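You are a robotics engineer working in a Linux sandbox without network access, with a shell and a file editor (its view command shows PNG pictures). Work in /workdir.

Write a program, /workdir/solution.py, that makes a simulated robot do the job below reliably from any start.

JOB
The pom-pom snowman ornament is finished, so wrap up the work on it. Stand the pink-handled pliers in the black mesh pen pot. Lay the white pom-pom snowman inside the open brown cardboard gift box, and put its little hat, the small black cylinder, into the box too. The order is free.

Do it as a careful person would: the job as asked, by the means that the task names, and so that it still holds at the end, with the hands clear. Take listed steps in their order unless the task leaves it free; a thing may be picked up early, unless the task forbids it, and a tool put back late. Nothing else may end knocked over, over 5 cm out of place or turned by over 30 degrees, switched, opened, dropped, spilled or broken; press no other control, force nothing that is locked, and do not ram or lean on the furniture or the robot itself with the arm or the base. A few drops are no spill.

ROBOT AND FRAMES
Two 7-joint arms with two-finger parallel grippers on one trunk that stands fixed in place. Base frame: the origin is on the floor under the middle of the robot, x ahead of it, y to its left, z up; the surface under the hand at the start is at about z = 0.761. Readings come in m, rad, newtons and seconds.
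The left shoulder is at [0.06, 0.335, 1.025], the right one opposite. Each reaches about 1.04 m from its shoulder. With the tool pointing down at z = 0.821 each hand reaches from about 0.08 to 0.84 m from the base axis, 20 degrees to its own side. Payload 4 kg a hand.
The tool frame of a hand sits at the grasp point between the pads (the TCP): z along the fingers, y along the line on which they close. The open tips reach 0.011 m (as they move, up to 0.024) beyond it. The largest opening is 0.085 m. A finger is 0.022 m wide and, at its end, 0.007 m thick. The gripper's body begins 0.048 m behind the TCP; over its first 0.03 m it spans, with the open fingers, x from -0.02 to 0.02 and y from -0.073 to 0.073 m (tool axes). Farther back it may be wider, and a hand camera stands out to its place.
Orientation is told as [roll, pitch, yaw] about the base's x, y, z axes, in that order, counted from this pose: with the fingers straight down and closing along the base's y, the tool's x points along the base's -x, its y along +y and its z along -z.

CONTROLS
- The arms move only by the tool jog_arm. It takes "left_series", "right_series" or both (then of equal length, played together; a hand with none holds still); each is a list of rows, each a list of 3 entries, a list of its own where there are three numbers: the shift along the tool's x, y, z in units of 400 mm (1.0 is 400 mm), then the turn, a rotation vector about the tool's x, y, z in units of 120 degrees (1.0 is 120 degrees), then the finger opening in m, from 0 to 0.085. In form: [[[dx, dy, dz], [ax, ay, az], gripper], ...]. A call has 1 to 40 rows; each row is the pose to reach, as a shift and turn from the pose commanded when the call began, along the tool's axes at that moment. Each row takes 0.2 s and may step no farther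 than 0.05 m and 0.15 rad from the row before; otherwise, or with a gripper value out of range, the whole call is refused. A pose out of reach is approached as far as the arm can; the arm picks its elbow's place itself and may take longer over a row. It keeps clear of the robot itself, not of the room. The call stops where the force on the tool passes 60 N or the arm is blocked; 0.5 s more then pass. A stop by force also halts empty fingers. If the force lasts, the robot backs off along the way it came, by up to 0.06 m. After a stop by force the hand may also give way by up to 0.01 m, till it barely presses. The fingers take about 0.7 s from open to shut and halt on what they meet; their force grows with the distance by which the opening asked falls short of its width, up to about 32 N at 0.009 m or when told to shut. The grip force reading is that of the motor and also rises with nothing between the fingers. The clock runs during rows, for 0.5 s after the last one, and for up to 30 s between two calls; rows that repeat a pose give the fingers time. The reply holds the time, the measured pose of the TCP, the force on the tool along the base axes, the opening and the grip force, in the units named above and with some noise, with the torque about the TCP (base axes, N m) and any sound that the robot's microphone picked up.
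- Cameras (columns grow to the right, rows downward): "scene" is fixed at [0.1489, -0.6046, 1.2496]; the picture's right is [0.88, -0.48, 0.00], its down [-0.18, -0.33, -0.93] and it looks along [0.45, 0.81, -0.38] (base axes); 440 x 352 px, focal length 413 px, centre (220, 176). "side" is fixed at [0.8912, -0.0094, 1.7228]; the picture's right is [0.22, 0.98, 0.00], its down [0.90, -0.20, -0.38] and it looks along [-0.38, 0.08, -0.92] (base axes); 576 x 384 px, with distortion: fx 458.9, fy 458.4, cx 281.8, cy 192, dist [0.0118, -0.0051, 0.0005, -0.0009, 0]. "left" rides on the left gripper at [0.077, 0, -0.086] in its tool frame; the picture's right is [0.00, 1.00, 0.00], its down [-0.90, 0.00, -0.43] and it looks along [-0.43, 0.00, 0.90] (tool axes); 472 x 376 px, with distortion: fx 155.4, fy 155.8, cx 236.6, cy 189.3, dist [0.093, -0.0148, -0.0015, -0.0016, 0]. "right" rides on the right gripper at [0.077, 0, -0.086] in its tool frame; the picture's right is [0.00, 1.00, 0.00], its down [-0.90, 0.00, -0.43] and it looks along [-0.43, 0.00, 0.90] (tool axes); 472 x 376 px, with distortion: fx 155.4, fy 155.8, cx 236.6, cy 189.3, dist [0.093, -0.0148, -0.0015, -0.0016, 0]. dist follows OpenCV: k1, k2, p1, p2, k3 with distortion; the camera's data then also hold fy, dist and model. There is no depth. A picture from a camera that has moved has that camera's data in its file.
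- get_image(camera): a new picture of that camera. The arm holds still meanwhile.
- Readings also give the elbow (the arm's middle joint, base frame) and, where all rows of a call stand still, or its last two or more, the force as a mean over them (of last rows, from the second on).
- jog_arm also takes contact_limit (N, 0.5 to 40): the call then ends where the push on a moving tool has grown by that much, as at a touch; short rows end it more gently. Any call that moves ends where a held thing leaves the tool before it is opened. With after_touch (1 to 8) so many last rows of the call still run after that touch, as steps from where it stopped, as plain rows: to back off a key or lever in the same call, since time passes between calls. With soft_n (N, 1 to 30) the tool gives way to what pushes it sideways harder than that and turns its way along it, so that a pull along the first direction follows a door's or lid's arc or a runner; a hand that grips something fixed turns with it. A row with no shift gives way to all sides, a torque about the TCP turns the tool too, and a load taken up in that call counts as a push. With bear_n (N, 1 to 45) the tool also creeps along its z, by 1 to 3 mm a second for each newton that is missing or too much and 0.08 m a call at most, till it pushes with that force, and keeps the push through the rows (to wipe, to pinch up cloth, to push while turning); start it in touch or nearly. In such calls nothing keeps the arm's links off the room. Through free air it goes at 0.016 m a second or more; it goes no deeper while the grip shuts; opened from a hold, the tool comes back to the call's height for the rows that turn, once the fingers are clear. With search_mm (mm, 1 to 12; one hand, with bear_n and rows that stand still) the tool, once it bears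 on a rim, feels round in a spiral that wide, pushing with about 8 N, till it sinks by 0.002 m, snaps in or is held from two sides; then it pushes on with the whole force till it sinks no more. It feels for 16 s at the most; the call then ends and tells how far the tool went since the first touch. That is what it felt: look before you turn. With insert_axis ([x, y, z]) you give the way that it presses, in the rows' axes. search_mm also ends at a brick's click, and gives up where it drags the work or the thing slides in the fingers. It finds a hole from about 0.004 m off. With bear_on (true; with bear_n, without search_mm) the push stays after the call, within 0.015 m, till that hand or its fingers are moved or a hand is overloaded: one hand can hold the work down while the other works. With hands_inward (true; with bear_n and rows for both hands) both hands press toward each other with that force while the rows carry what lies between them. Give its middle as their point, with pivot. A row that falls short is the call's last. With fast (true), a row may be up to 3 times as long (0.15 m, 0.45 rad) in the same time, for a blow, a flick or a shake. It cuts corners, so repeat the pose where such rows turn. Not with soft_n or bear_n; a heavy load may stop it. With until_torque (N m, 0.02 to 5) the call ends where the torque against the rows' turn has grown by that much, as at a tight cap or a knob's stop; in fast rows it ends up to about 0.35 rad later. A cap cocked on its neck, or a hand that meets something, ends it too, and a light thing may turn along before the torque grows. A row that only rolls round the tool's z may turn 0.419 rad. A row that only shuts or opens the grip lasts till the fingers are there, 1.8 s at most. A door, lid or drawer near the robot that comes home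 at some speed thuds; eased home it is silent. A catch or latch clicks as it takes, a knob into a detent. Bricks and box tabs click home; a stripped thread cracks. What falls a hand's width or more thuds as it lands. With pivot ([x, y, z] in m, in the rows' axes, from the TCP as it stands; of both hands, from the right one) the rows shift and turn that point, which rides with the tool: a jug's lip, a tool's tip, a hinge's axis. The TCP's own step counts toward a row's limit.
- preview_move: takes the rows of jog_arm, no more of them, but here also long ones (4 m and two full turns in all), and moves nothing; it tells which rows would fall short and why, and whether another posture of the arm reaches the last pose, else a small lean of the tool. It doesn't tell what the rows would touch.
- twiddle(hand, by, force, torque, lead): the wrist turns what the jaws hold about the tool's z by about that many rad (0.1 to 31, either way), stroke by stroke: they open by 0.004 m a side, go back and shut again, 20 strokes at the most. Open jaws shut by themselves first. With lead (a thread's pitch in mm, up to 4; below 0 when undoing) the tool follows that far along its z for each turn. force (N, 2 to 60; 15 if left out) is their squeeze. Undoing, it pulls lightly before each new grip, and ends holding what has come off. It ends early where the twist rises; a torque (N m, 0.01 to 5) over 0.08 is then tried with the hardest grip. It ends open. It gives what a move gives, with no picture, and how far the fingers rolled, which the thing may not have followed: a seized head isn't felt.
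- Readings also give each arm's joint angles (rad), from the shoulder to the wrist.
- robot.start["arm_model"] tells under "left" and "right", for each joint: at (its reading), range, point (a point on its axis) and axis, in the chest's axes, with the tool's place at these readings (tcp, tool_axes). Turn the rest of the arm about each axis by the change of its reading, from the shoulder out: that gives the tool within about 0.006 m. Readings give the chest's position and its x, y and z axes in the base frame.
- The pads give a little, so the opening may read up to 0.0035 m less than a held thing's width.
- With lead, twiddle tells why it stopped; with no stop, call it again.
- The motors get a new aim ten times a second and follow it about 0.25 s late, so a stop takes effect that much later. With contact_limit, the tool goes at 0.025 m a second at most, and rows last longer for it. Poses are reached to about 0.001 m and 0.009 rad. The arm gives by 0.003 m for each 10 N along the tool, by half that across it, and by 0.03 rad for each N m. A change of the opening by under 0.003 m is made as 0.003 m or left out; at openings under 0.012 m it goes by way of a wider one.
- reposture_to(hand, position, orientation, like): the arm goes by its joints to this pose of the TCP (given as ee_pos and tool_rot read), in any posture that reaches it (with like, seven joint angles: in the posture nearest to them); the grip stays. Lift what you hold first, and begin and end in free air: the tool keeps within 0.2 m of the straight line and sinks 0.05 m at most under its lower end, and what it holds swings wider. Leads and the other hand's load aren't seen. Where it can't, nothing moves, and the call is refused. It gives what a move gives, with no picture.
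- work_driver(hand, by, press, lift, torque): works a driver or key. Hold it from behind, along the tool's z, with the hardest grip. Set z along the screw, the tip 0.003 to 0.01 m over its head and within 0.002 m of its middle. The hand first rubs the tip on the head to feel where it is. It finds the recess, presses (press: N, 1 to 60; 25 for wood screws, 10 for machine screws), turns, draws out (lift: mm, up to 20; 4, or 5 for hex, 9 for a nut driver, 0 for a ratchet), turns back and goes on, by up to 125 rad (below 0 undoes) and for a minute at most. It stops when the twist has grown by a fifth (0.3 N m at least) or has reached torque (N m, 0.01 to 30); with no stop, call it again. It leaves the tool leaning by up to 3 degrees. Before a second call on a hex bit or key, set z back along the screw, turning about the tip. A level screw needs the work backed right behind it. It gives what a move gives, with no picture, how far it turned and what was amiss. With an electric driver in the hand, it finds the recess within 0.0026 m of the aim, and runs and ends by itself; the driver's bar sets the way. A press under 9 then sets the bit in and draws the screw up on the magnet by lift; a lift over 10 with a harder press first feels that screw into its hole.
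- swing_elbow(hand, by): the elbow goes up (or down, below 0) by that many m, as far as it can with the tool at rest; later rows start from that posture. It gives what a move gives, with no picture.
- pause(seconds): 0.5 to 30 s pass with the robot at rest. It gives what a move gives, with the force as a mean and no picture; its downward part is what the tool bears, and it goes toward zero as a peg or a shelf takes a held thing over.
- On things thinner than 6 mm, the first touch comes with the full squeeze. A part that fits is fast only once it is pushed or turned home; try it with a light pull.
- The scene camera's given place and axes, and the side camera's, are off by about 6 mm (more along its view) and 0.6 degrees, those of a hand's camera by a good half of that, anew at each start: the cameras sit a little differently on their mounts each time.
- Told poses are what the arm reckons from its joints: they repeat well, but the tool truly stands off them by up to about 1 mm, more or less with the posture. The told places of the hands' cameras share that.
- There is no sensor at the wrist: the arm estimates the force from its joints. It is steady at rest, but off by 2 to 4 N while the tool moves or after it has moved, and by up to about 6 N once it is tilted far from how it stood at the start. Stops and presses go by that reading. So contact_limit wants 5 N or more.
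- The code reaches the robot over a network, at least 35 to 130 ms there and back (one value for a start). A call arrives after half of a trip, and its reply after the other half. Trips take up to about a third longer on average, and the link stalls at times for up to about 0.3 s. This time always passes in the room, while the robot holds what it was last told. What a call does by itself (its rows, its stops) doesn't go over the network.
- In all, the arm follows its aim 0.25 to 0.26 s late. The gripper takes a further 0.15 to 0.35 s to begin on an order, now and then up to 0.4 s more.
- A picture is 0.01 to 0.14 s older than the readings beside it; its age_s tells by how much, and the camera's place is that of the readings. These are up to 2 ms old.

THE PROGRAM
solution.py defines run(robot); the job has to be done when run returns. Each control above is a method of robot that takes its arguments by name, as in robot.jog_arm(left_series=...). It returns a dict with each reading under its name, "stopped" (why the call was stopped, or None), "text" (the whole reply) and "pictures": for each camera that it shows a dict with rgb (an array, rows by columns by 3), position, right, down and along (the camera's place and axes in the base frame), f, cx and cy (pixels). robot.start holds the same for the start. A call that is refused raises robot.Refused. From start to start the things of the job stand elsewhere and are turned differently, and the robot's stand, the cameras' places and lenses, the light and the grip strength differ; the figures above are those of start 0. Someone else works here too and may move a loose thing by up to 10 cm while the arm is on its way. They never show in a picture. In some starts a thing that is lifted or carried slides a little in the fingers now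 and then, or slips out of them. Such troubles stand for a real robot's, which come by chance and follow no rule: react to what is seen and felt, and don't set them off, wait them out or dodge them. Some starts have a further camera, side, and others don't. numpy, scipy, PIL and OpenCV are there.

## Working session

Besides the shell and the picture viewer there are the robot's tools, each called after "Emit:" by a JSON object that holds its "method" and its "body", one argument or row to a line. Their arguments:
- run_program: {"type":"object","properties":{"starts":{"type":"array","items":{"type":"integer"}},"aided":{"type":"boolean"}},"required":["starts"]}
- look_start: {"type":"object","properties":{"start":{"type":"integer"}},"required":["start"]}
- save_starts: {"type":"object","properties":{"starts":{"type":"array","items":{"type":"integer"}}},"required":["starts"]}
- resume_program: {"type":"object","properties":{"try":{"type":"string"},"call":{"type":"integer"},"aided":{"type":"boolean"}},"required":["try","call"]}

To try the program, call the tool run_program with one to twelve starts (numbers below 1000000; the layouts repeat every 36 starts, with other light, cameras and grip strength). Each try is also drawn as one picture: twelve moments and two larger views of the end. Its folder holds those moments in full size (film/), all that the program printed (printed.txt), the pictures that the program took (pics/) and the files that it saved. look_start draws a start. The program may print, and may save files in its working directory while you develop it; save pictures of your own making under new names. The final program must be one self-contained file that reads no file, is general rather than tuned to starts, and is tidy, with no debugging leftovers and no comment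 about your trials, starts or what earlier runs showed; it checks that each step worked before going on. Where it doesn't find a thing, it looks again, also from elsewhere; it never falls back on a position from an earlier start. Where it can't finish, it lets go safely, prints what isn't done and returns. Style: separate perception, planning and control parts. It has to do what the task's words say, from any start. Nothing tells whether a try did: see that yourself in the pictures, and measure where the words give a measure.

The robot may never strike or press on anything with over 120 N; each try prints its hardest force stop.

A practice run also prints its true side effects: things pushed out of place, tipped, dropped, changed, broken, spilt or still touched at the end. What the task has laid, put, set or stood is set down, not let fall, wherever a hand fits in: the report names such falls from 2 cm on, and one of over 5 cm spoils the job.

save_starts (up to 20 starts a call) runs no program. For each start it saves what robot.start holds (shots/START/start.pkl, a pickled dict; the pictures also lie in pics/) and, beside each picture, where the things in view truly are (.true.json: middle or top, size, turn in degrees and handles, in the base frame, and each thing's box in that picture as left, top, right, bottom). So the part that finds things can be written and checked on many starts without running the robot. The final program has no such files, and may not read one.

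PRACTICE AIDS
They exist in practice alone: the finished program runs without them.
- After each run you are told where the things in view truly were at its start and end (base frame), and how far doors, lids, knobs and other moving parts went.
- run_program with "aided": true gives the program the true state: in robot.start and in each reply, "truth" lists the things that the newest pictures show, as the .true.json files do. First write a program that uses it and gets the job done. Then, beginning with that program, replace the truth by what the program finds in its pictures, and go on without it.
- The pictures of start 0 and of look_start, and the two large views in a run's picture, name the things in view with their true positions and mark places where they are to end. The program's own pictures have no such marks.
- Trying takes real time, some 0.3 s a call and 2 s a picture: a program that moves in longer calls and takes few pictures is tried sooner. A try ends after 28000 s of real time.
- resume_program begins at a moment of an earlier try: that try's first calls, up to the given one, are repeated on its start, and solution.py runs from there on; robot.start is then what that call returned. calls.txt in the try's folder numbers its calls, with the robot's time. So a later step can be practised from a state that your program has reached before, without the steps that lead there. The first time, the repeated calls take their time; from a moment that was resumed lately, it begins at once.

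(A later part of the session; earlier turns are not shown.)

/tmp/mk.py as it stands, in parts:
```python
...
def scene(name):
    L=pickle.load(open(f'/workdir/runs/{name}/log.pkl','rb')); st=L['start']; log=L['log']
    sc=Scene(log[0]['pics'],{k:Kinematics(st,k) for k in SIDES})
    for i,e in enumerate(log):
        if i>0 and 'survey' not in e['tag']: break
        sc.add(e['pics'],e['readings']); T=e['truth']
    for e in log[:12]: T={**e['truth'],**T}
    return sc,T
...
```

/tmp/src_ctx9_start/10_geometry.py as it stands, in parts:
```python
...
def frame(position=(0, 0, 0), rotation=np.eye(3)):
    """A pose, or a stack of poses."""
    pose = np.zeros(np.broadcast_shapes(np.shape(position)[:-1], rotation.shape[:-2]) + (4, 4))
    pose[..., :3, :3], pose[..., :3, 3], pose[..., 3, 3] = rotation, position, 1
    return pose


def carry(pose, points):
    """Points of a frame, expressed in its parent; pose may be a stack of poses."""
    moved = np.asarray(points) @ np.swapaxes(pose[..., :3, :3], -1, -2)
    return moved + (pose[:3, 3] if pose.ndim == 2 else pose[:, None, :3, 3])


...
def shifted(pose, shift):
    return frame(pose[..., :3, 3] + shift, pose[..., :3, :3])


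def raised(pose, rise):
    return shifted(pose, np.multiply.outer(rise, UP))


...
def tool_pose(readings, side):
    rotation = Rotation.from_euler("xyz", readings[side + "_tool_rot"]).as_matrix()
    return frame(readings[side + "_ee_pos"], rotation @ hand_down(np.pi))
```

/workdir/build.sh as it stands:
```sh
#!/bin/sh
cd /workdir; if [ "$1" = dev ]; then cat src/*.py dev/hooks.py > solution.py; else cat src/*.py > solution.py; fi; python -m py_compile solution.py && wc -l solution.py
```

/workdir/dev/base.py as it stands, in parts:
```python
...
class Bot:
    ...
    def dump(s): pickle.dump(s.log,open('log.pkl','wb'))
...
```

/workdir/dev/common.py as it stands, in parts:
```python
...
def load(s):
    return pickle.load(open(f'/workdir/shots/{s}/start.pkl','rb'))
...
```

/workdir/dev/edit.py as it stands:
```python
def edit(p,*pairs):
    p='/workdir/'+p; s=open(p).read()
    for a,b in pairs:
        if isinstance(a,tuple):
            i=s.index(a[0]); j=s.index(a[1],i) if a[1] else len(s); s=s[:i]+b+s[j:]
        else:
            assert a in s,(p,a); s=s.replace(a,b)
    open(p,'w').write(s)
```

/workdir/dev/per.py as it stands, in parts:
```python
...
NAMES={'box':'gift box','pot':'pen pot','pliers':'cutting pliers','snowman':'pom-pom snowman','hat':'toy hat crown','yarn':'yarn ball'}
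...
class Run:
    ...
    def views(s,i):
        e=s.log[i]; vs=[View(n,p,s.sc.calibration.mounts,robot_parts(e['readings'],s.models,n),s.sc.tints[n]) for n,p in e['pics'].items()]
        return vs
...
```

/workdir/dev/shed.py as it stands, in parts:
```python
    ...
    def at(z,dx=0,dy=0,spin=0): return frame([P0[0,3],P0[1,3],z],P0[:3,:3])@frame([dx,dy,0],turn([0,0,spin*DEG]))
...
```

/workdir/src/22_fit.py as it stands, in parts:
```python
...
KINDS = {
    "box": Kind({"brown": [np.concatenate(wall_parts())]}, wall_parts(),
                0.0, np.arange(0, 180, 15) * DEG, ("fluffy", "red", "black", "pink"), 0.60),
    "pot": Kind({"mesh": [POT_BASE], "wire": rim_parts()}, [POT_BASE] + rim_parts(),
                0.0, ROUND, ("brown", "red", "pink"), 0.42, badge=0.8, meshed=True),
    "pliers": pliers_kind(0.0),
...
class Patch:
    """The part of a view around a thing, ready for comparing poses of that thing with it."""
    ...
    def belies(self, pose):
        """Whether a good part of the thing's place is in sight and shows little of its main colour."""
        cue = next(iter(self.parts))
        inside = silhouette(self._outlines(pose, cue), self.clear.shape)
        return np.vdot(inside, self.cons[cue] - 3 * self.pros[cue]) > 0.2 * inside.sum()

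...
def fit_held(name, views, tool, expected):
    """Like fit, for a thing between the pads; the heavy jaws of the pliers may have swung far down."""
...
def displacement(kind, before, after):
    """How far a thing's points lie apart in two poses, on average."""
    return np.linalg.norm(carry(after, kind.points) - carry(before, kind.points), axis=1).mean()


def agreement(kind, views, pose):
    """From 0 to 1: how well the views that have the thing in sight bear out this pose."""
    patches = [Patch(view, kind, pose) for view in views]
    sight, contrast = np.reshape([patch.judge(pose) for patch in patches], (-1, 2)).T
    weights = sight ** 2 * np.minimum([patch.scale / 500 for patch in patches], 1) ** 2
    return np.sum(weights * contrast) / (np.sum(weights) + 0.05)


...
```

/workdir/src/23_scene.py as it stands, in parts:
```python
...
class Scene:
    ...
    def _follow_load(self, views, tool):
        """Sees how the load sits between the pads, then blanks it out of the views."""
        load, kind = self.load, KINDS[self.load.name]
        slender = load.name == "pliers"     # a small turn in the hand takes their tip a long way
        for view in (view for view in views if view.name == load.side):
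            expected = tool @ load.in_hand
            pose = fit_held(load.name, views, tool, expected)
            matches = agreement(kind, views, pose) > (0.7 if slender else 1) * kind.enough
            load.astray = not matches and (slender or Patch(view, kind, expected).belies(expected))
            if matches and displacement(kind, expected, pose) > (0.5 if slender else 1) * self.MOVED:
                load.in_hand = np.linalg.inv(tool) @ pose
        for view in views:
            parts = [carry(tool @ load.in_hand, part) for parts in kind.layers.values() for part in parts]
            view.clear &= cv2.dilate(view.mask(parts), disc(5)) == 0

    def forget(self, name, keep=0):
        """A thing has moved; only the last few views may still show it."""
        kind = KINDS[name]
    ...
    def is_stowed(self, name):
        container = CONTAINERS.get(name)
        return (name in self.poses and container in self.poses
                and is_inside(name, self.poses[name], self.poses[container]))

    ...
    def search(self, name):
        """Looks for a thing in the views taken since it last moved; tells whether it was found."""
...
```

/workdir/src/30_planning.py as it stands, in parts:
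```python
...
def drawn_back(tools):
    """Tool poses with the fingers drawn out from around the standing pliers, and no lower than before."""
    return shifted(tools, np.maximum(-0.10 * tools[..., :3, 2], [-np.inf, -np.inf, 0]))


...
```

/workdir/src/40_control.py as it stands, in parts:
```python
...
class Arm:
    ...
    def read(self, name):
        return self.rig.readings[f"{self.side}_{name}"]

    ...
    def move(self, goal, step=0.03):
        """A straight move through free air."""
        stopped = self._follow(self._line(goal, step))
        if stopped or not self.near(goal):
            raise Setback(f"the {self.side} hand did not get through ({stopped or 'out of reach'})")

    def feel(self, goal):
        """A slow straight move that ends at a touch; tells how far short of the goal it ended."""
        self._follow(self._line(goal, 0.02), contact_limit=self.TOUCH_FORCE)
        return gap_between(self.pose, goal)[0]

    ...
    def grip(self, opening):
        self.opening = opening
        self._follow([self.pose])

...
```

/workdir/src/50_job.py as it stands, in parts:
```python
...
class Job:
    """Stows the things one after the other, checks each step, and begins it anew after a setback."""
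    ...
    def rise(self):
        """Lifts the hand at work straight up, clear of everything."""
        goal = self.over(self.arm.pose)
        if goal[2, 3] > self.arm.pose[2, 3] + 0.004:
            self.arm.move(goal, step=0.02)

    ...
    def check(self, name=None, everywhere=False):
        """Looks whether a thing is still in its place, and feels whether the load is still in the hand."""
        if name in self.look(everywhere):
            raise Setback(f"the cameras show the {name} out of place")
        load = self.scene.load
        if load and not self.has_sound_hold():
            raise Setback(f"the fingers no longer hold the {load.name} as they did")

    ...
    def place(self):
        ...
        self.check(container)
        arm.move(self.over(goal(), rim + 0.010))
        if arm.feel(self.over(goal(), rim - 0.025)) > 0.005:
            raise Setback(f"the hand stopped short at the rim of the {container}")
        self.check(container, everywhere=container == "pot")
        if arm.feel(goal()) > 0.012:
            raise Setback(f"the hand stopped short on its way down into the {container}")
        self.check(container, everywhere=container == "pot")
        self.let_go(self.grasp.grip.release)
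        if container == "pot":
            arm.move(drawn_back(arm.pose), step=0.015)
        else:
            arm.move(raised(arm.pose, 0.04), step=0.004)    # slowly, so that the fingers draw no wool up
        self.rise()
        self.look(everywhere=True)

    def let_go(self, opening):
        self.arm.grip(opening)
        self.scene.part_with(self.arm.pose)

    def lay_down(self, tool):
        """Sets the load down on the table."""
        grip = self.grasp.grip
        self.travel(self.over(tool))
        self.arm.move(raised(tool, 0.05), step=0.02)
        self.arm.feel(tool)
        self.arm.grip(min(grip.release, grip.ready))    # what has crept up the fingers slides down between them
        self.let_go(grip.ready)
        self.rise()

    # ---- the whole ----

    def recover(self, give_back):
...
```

View /workdir/view/a.png

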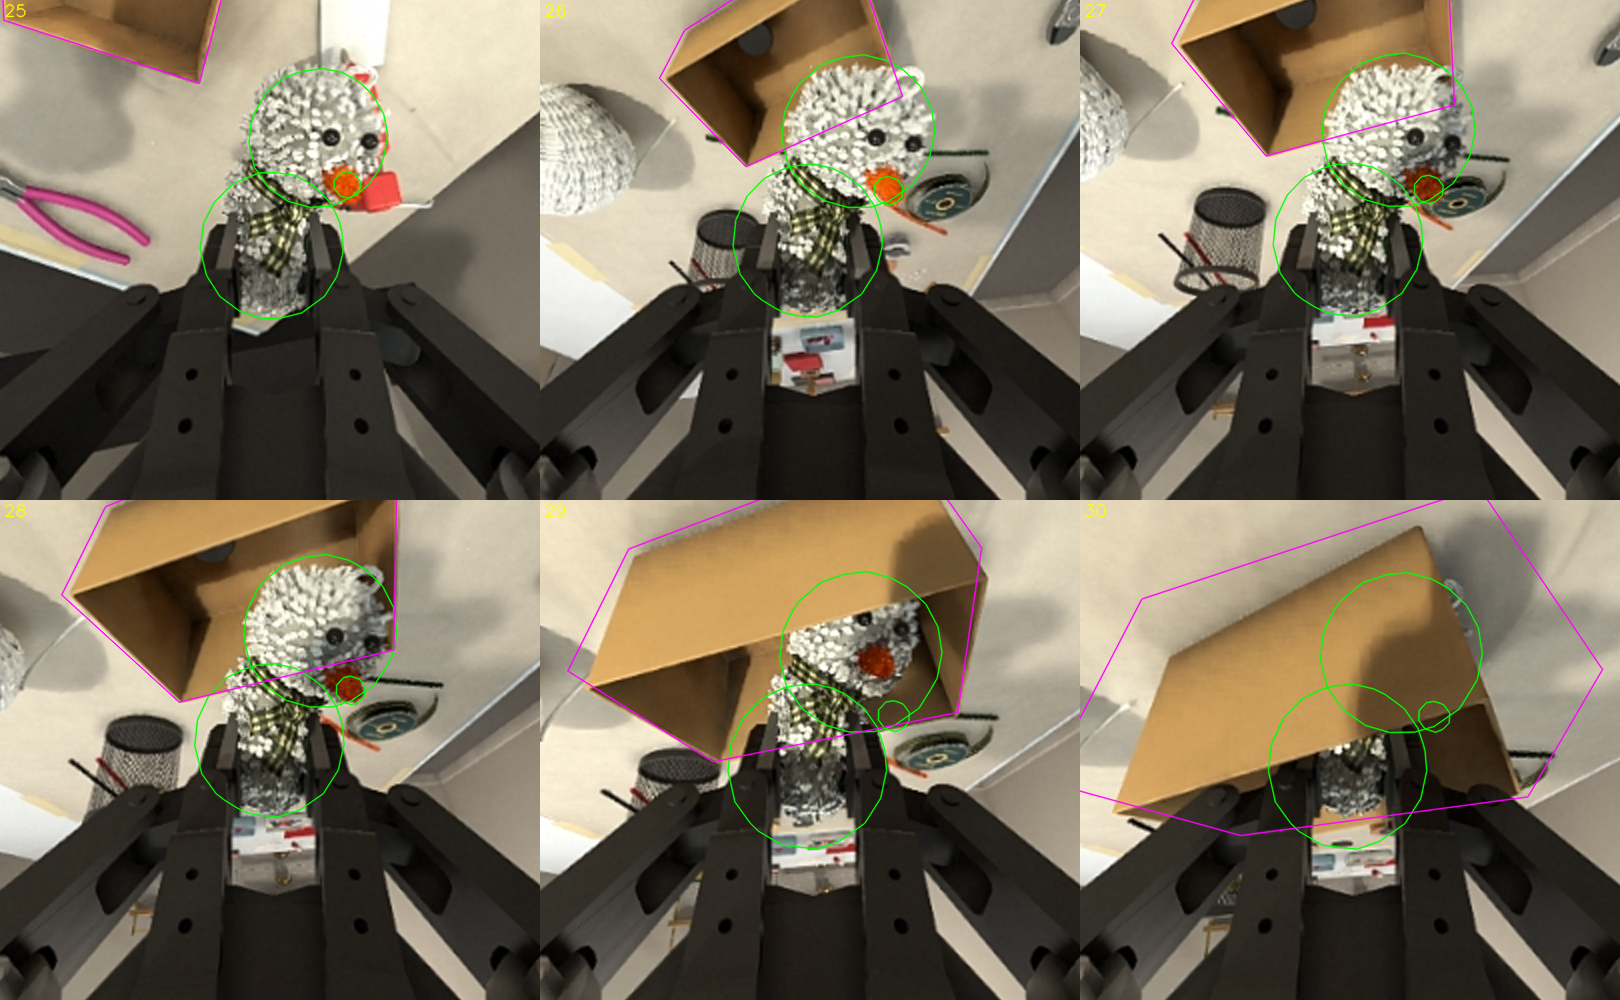

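```bash
cd /workdir && cat > /tmp/u.py <<'E'
exec(open('/workdir/dev/per.py').read())
tot={'hat':0,'snowman':0}; first=[]; moves=[]
for d in sorted(glob.glob('/workdir/runs/0[23]*')):
    try: L=pickle.load(open(d+'/log.pkl','rb'))['log']
    except Exception: continue
    p0=None
    for i,e in enumerate(L[:-1]):
        ld=e['load']
        if not ld or ld['name']=='pliers' or NAMES[ld['name']] not in e['truth']: p0=None; continue
        n=ld['name']; T=tool_pose(e['readings'],ld['side']); p=carry(np.linalg.inv(T),e['truth'][NAMES[n]]['centre']); m=[0.018,0,0] if n=='snowman' else [0,0,0]
        if p0 is None:
            tot[n]+=1; p0=p
            if n=='snowman': first.append(p-carry(ld['in_hand'],m))
        if n=='snowman': moves.append((np.linalg.norm(p-p0)*1e3,d[-12:],i))
        nx=L[i+1]['load']
        if nx and not np.array_equal(nx['in_hand'],ld['in_hand']):
            print(d[-12:],i,n[:4],'k',sum(1 for x in L[max(0,i-6):i] if x['load']),'before',np.rint(1e3*(carry(ld['in_hand'],m)-p)),'after',np.rint(1e3*(carry(nx['in_hand'],m)-p)))
print(tot); f=np.array(first)*1e3; print('first true-believed',f.mean(0),f.std(0),f.min(0),f.max(0)); print([(round(a),b,c) for a,b,c in sorted(moves)[-12:]])
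E
python /tmp/u.py
```

```text
020_start118 21 snow k 1 before [-2.  1. -7.] after [2. 1. 0.]
020_start125 20 snow k 1 before [ 2. -2. -9.] after [ 0. -2. -1.]
020_start127 24 snow k 4 before [ 2. -0. -8.] after [ 10.  -0. -11.]
020_start130 27 snow k 4 before [ 1.  1. -7.] after [  5.   1. -14.]
020_start131 20 snow k 1 before [ 1.  1. -8.] after [-2.  1. -0.]
020_start131 24 snow k 4 before [-1.  3. -1.] after [  7.   3. -10.]
021_start131 27 snow k 2 before [-0. -3. -8.] after [-2. -3. -0.]
021_start131 30 snow k 5 before [-0. -2. -2.] after [ 5. -2. -9.]
021_start153 29 snow k 4 before [-0. -0. -8.] after [  6.  -0. -13.]
021_start169 20 snow k 1 before [-5.  3. -6.] after [ 3.  3. -2.]
021_start170 21 snow k 1 before [ 4. -1. -7.] after [ 2. -1.  1.]
021_start171 27 snow k 4 before [ 1. -0. -8.] after [  7.  -0. -13.]
021_start173 20 snow k 1 before [ 1. -3. -8.] after [-3. -3.  1.]
021_start173 24 snow k 4 before [-2. -2. -1.] after [ 5. -2. -7.]
021_start175 24 snow k 4 before [ 1.  1. -9.] after [  8.   1. -13.]
023_start176 29 snow k 4 before [-0.  1. -8.] after [  4.   1. -14.]
023_start177 24 snow k 4 before [ 0.  0. -7.] after [  7.   0. -12.]
023_start183 26 snow k 1 before [ 2. -3. -8.] after [-3. -3.  1.]
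023_start183 27 snow k 1 before [-3. -3.  0.] after [ 3. -3. -5.]
023_start184 23 snow k 3 before [ 2.  3. -7.] after [ 10.   3. -12.]
023_start185 20 snow k 1 before [ 4. -2. -9.] after [-0. -2.  2.]
029_start194 12 hat k 3 before [ 2. -0. -2.] after [11. -0.  6.]
029_start194 23 snow k 3 before [ 1.  3. -9.] after [  9.   3. -10.]
029_start195 24 snow k 4 before [ 2. -0. -8.] after [  8.  -0. -13.]
029_start201 22 snow k 4 before [ 1. -1. -9.] after [  1.  -1. -20.]
030_start193 31 snow k 4 before [ 3.  1. -7.] after [ 10.   1. -13.]
030_start198 24 snow k 4 before [ 1.  1. -5.] after [  3.   1. -12.]
030_start207 20 snow k 2 before [ 1.  1. -8.] after [  8.   1. -11.]
030_start211 24 snow k 4 before [ 1.  2. -8.] after [  6.   2. -12.]
032_start212 28 snow k 4 before [ 0.  2. -7.] after [  6.   2. -13.]
032_start213 20 snow k 1 before [ 2. -2. -7.] after [-1. -2.  1.]
035_start255 26 snow k 0 before [ -3.  -3. -23.] after [  9.  -3. -20.]
035_start259 36 snow k 4 before [ 2. -1. -8.] after [  4.  -1. -14.]
036_start267 27 snow k 2 before [ 0.  1. -8.] after [10.  1. -3.]
036_start268 21 snow k 3 before [ 2.  2. -9.] after [  9.   2. -25.]
036_start270 24 snow k 4 before [ 5. -1. -8.] after [ 11.  -1. -13.]
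037_start262 27 snow k 1 before [ 4. -2. -7.] after [ 2. -2.  1.]
039_start273 21 snow k 3 before [ 2. -1. -7.] after [  5.  -1. -17.]
039_start274 21 snow k 3 before [ 1. -0. -7.] after [  6.  -0. -13.]
039_start276 24 snow k 4 before [ 3.  1. -8.] after [  7.   1. -15.]
039_start283 26 snow k 1 before [ 0. -0. -8.] after [  5.  -0. -13.]
039_start283 29 snow k 4 before [  8.  -0. -15.] after [  4.  -0. -24.]
039_start283 41 snow k 3 before [ 1. -3. -8.] after [ 7. -3. -2.]
{'hat': 117, 'snowman': 109}
first true-believed [-1.6  0.5  6.8] [1.6 1.5 1.7] [-6.2 -3.3  4.7] [ 5.1  3.4 22.6]
[(3, '023_start182', 21), (4, '023_start185', 25), (4, '036_start270', 22), (4, '036_start270', 21), (4, '020_start125', 23), (4, '036_start270', 24), (5, '039_start283', 43), (5, '036_start270', 25), (5, '030_start211', 25), (6, '032_start234', 25), (7, '030_start198', 25), (7, '032_start198', 30)]
```

```bash
cd /workdir && cat > /tmp/u2.py <<'E'
exec(open('/workdir/dev/per.py').read())
res={}
for d in sorted(glob.glob('/workdir/runs/03[069]*')):
    try: R=Run(d.split('/')[-1],5)
    except Exception: continue
    L=R.log; k=0; ih=None
    for i,e in enumerate(L[:-1]):
        ld=e['load']
        if not ld or ld['name']=='pliers' or e['readings'][ld['side']+'_grasp_force']<0.8: k=0; ih=None; continue
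        if ih is None: ih=ld['in_hand']
        k+=1; n=ld['name']; kind=KINDS[n]
        if k>4: continue
        vs=R.views(i); T=tool_pose(e['readings'],ld['side'])
        for off in ([0,0,0],[12,0,0],[-12,0,0],[0,0,-15]) if k in(2,3) else ([0,0,0],):
            ex=T@frame(np.array(off)/1e3)@ih; p=fit_held(n,vs,T,ex)
            res.setdefault((n,tuple(off)),[]).append((agreement(kind,vs,ex),agreement(kind,vs,p),1e3*displacement(kind,ex,p),1e3*displacement(kind,T@ih,p),k))
pickle.dump(res,open('/tmp/u2.pkl','wb'))
np.set_printoptions(precision=2)
for key,r in res.items():
    r=np.array(r); en=KINDS[key[0]].enough; up=(r[:,1]>en)&(r[:,2]>8)
    print(key,len(r),'updates',up.sum(),'gain pct',np.percentile((r[:,1]-r[:,0])[up],[0,10,50,90,100]) if up.any() else '', 'err after',np.percentile(r[up,3],[10,50,90]) if up.any() else '','| merit exp',np.percentile(r[:,0],[0,10,50,90]))
E
timeout 570 python /tmp/u2.py
```

```text
('hat', (0, 0, 0)) 142 updates 0 gain pct  err after  | merit exp [-0.25  0.5   0.81  0.89]
('snowman', (0, 0, 0)) 148 updates 11 gain pct [-0.    0.02  0.07  0.08  0.08] err after [8.27 9.24 9.82] | merit exp [0.35 0.42 0.54 0.63]
('snowman', (12, 0, 0)) 74 updates 62 gain pct [0.03 0.09 0.17 0.21 0.26] err after [2.32 4.13 8.91] | merit exp [0.32 0.35 0.41 0.48]
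('snowman', (-12, 0, 0)) 74 updates 70 gain pct [0.16 0.21 0.31 0.41 0.51] err after [2.53 5.04 8.3 ] | merit exp [-0.05  0.14  0.27  0.36]
('snowman', (0, 0, -15)) 74 updates 70 gain pct [0.08 0.11 0.17 0.29 0.39] err after [2.54 4.31 9.81] | merit exp [0.11 0.26 0.37 0.43]
('hat', (12, 0, 0)) 70 updates 30 gain pct [0.18 0.23 0.31 0.45 0.54] err after [3.71 6.74 8.49] | merit exp [0.23 0.35 0.54 0.67]
('hat', (-12, 0, 0)) 70 updates 36 gain pct [0.3  0.43 0.59 0.73 0.75] err after [5.36 7.12 9.01] | merit exp [-0.19  0.13  0.4   0.64]
('hat', (0, 0, -15)) 70 updates 23 gain pct [0.21 0.25 0.4  0.48 0.52] err after [ 8.16 10.71 11.09] | merit exp [0.01 0.24 0.46 0.66]
```

```bash
cd /workdir && cat > /tmp/e.py <<'E'
import sys; sys.path.insert(0,'/workdir/dev')
from edit import edit
edit('src/23_scene.py',
 (("""        slender = load.name == "pliers" ""","""        for view in views:
            parts = ["""),"""        for view in (view for view in views if view.name == load.side):
            expected = tool @ load.in_hand
            pose = fit_held(load.name, views, tool, expected)
            merit, shift = agreement(kind, views, pose), displacement(kind, expected, pose)
            if load.name == "pliers":   # a small turn in the hand takes their tip a long way
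                load.astray = merit < 0.7 * kind.enough
                has_slid = not load.astray and shift > self.MOVED / 2
            else:
                load.astray = merit < kind.enough and Patch(view, kind, expected).belies(expected)
                has_slid = merit > max(kind.enough, agreement(kind, views, expected) + 0.1) and shift > self.MOVED
            if has_slid:
                load.in_hand = np.linalg.inv(tool) @ pose
"""))
edit('src/50_job.py',
 (("""        self.let_go(self.grasp.grip.release)
        if container""","""    def let_go("""),"""        self.let_go(self.grasp.grip.release)
        low = arm.pose
        self.withdraw(container)
        if name == "snowman":
            self.shed_wool(low)

    def withdraw(self, container):
        if container == "pot":
            self.arm.move(drawn_back(self.arm.pose), step=0.015)
        else:
            self.arm.move(raised(self.arm.pose, 0.04), step=0.004)  # slowly, so that the fingers draw no wool up
        self.rise()
        self.check(container, everywhere=True)

    def shed_wool(self, low):
        \"\"\"A snowman that is not seen in the box may cling to a finger; it comes off when it is lowered again.\"\"\"
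        for dip in (0.0, 0.003, 0.006):
            if self.scene.search("snowman") and self.scene.is_stowed("snowman"):
                return
            self.arm.feel(raised(low, -dip))
            self.scene.forget("snowman")
            self.withdraw("box")

"""))
E
python /tmp/e.py && ./build.sh dev && awk 'length>120{print FILENAME": "FNR": "length}' src/*.py; sed -n '/def _follow_load/,/def forget/p' src/23_scene.py; grep -n "" runs/039_start275/calls.txt | sed -n 60,76p | cut -c1-60 | tr '\n' ';'; grep -n "let_go" runs/039_start275/calls.log | cut -c1-120
```

```text
2027 solution.py
    def _follow_load(self, views, tool):
        """Sees how the load sits between the pads, then blanks it out of the views."""
        load, kind = self.load, KINDS[self.load.name]
        for view in (view for view in views if view.name == load.side):
            expected = tool @ load.in_hand
            pose = fit_held(load.name, views, tool, expected)
            merit, shift = agreement(kind, views, pose), displacement(kind, expected, pose)
            if load.name == "pliers":   # a small turn in the hand takes their tip a long way
                load.astray = merit < 0.7 * kind.enough
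                has_slid = not load.astray and shift > self.MOVED / 2
            else:
                load.astray = merit < kind.enough and Patch(view, kind, expected).belies(expected)
                has_slid = merit > max(kind.enough, agreement(kind, views, expected) + 0.1) and shift > self.MOVED
            if has_slid:
                load.in_hand = np.linalg.inv(tool) @ pose
        for view in views:
            parts = [carry(tool @ load.in_hand, part) for parts in kind.layers.values() for part in parts]
            view.clear &= cv2.dilate(view.mask(parts), disc(5)) == 0

    def forget(self, name, keep=0):
60:60 116.5 s get_image;61:61 120.3 s jog_arm;62:62 120.3 s get_image;63:63 120.4 s get_image;64:64 120.5 s get_image;65:65 122.4 s jog_arm;66:66 122.5 s get_image;67:67 124.4 s jog_arm;68:68 124.5 s get_image;69:69 125.6 s jog_arm;70:70 127.6 s jog_arm;71:71 127.7 s get_image;72:72 130.1 s jog_arm;73:73 130.2 s get_image;74:74 131.9 s jog_arm;75:75 134.7 s jog_arm;76:76 136.0 s jog_arm;46:86 place/let_go l 1  [511, 317, 800] [0, -8, -95] q [-0.1, 0.7, -0.1, 1.8, -0.1, 0.7, -1.3] F [1, 2, -1] w 0.0327 0.0
76:132 place/let_go l 1  [520, 339, 818] [-1, -17, 105] q [-0.2, 0.8, -0.5, 1.7, 0.7, 1.0, 0.6] F [-2, 2, -1] w 0.0589 0
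106:175 place/let_go l 1  [603, 596, 890] [-1, 55, -152] q [-0.1, 0.7, 0.4, 2.2, 0.1, -0.6, -0.3] F [2, 2, 0] w 0.0718 0
```

```bash
cd /workdir && cat > /tmp/loop.txt <<'E'
job.scene.search('box'); job.scene.search('hat'); low=at(ZLOW); _wd=Job.withdraw
def wd(self,c):
    _wd(self,c); t=np.array(_TRUTH['pom-pom snowman']['centre']); print(int(t[2]*1e3),end=' ')
Job.withdraw=wd
for k in range(30):
    try:
        if k or not HANG:
            arm.grip((0.008,0.002,0.014)[k%3]); arm.move(raised(low,0.02)); arm.move(low); arm.grip(0.058); job.scene.forget('snowman'); job.withdraw('box')
        job.shed_wool(low); print('|',end=' ')
    except Setback as s: print('S',s); job.scene.search('box')
    arm.grip(0.064); t=np.array(_TRUTH['pom-pom snowman']['centre']); d=(t-carry(low,[0.012,0,0.02]))*[1,1,0]; low=shifted(low,np.clip(d,-0.003,0.003)); arm.move(raised(low,0.08)); arm.feel(raised(low,-0.003))
E
python dev/shed.py 039_start272 right "ZLOW=0.816; HANG=True
$(cat /tmp/loop.txt)"
```

```text
2027 solution.py
```

Emit:
{"method": "resume_program", "body": {
  "try": "039_start272",
  "call": 77,
  "aided": true
}}

```text
start 272: the program ran to its end; ended at 630 s after 362 calls; force stops 0; side effects: snowman is still touched; picture: runs/042_start272/film.png
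truly, at the start (base frame, m): cutting pliers middle [0.555, 0.102, 0.766], turned -35.0 degrees; pen pot middle [0.89, -0.02, 0.81], turned -122.0 degrees; pom-pom snowman middle [0.536, -0.151, 0.784]; gift box top [0.658, -0.106, 0.765], turned -45.0 degrees; toy hat crown middle [0.591, -0.032, 0.774], turned -7.0 degrees; gift box middle [0.658, -0.106, 0.796], turned -45.0 degrees; glue gun middle [0.494, -0.222, 0.81], turned 3.0 degrees; glue gun trigger middle [0.479, -0.223, 0.791], turned to -0.0 degrees (shut 0.0, open 16.0); pliers handle middle [0.544, 0.083, 0.766], turned to -0.0 degrees (shut 0.0, open 38.0); drip tile middle [0.572, -0.23, 0.763], turned -87.0 degrees; checked ribbon middle [0.674, 0.17, 0.766], its own corners [[0.687, 0.194, 0.763], [0.615, 0.156, 0.761], [0.616, 0.155, 0.77], [0.687, 0.194, 0.772]], 36% lying open; ribbon spool middle [0.682, 0.167, 0.767], turned -69.0 degrees; pipe cleaner middle [0.691, 0.017, 0.763]; pipe cleaner middle [0.731, 0.125, 0.763]
truly, at the end (base frame, m): cutting pliers middle [0.555, 0.102, 0.766], turned -35.0 degrees; pen pot middle [0.89, -0.02, 0.81], turned -122.0 degrees; pom-pom snowman middle [0.745, -0.151, 0.791]; gift box top [0.728, -0.128, 0.765], turned -50.0 degrees; toy hat crown middle [0.723, -0.099, 0.776], turned 89.0 degrees; gift box middle [0.728, -0.128, 0.796], turned -50.0 degrees; yarn ball middle [0.81, -0.211, 0.806], turned -122.0 degrees; pipe cleaner middle [0.696, 0.017, 0.763]; drip tile middle [0.572, -0.23, 0.763], turned -87.0 degrees; glue gun middle [0.494, -0.222, 0.81], turned 3.0 degrees; pipe cleaner middle [0.731, 0.125, 0.763]; glue gun trigger middle [0.479, -0.223, 0.791], turned to -0.0 degrees (shut 0.0, open 16.0); pliers handle middle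 [0.544, 0.083, 0.766], turned to -0.0 degrees (shut 0.0, open 38.0); ribbon spool middle [0.682, 0.167, 0.767], turned -69.0 degrees; checked ribbon middle [0.674, 0.17, 0.766], its own corners [[0.687, 0.194, 0.763], [0.615, 0.156, 0.761], [0.616, 0.155, 0.77], [0.687, 0.194, 0.772]], 36% lying open; grey second winding arch middle [0.778, 0.194, 0.769], turned to 0.0 degrees (shut 0.0, open 120.0)
truly, parts that move: glue gun trigger turns from 0 (shut) to 16 (open) degrees: -0 at the start, -0 to -0 on the way, -0 at the end; pliers handle turns from 0 (shut) to 38 (open) degrees: -0 at the start, -0 to -0 on the way, -0 at the end; wire stand turns from 0 (shut) to 100 (open) degrees: -0 at the start, -0 to -0 on the way, -0 at the end; grey second winding arch turns from 0 (shut) to 120 (open) degrees: 0 at the start, 0 to 0 on the way, 0 at the end
789 | 788 | 789 | 789 | 789 | 789 | 789 | 789 | S the cameras show the box out of place
788 | 788 | 788 | 788 | 788 | 788 | 789 | S the cameras show the box out of place
789 | 789 | 789 | 789 | 789 | S the cameras show the box out of place
790 | 789 | 789 | 789 | 789 | 790 | 792 | t 630 looks 31 cpu 24 mem 257
```

```bash
cd /workdir && ./build.sh dev
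```

```text
2027 solution.py
```

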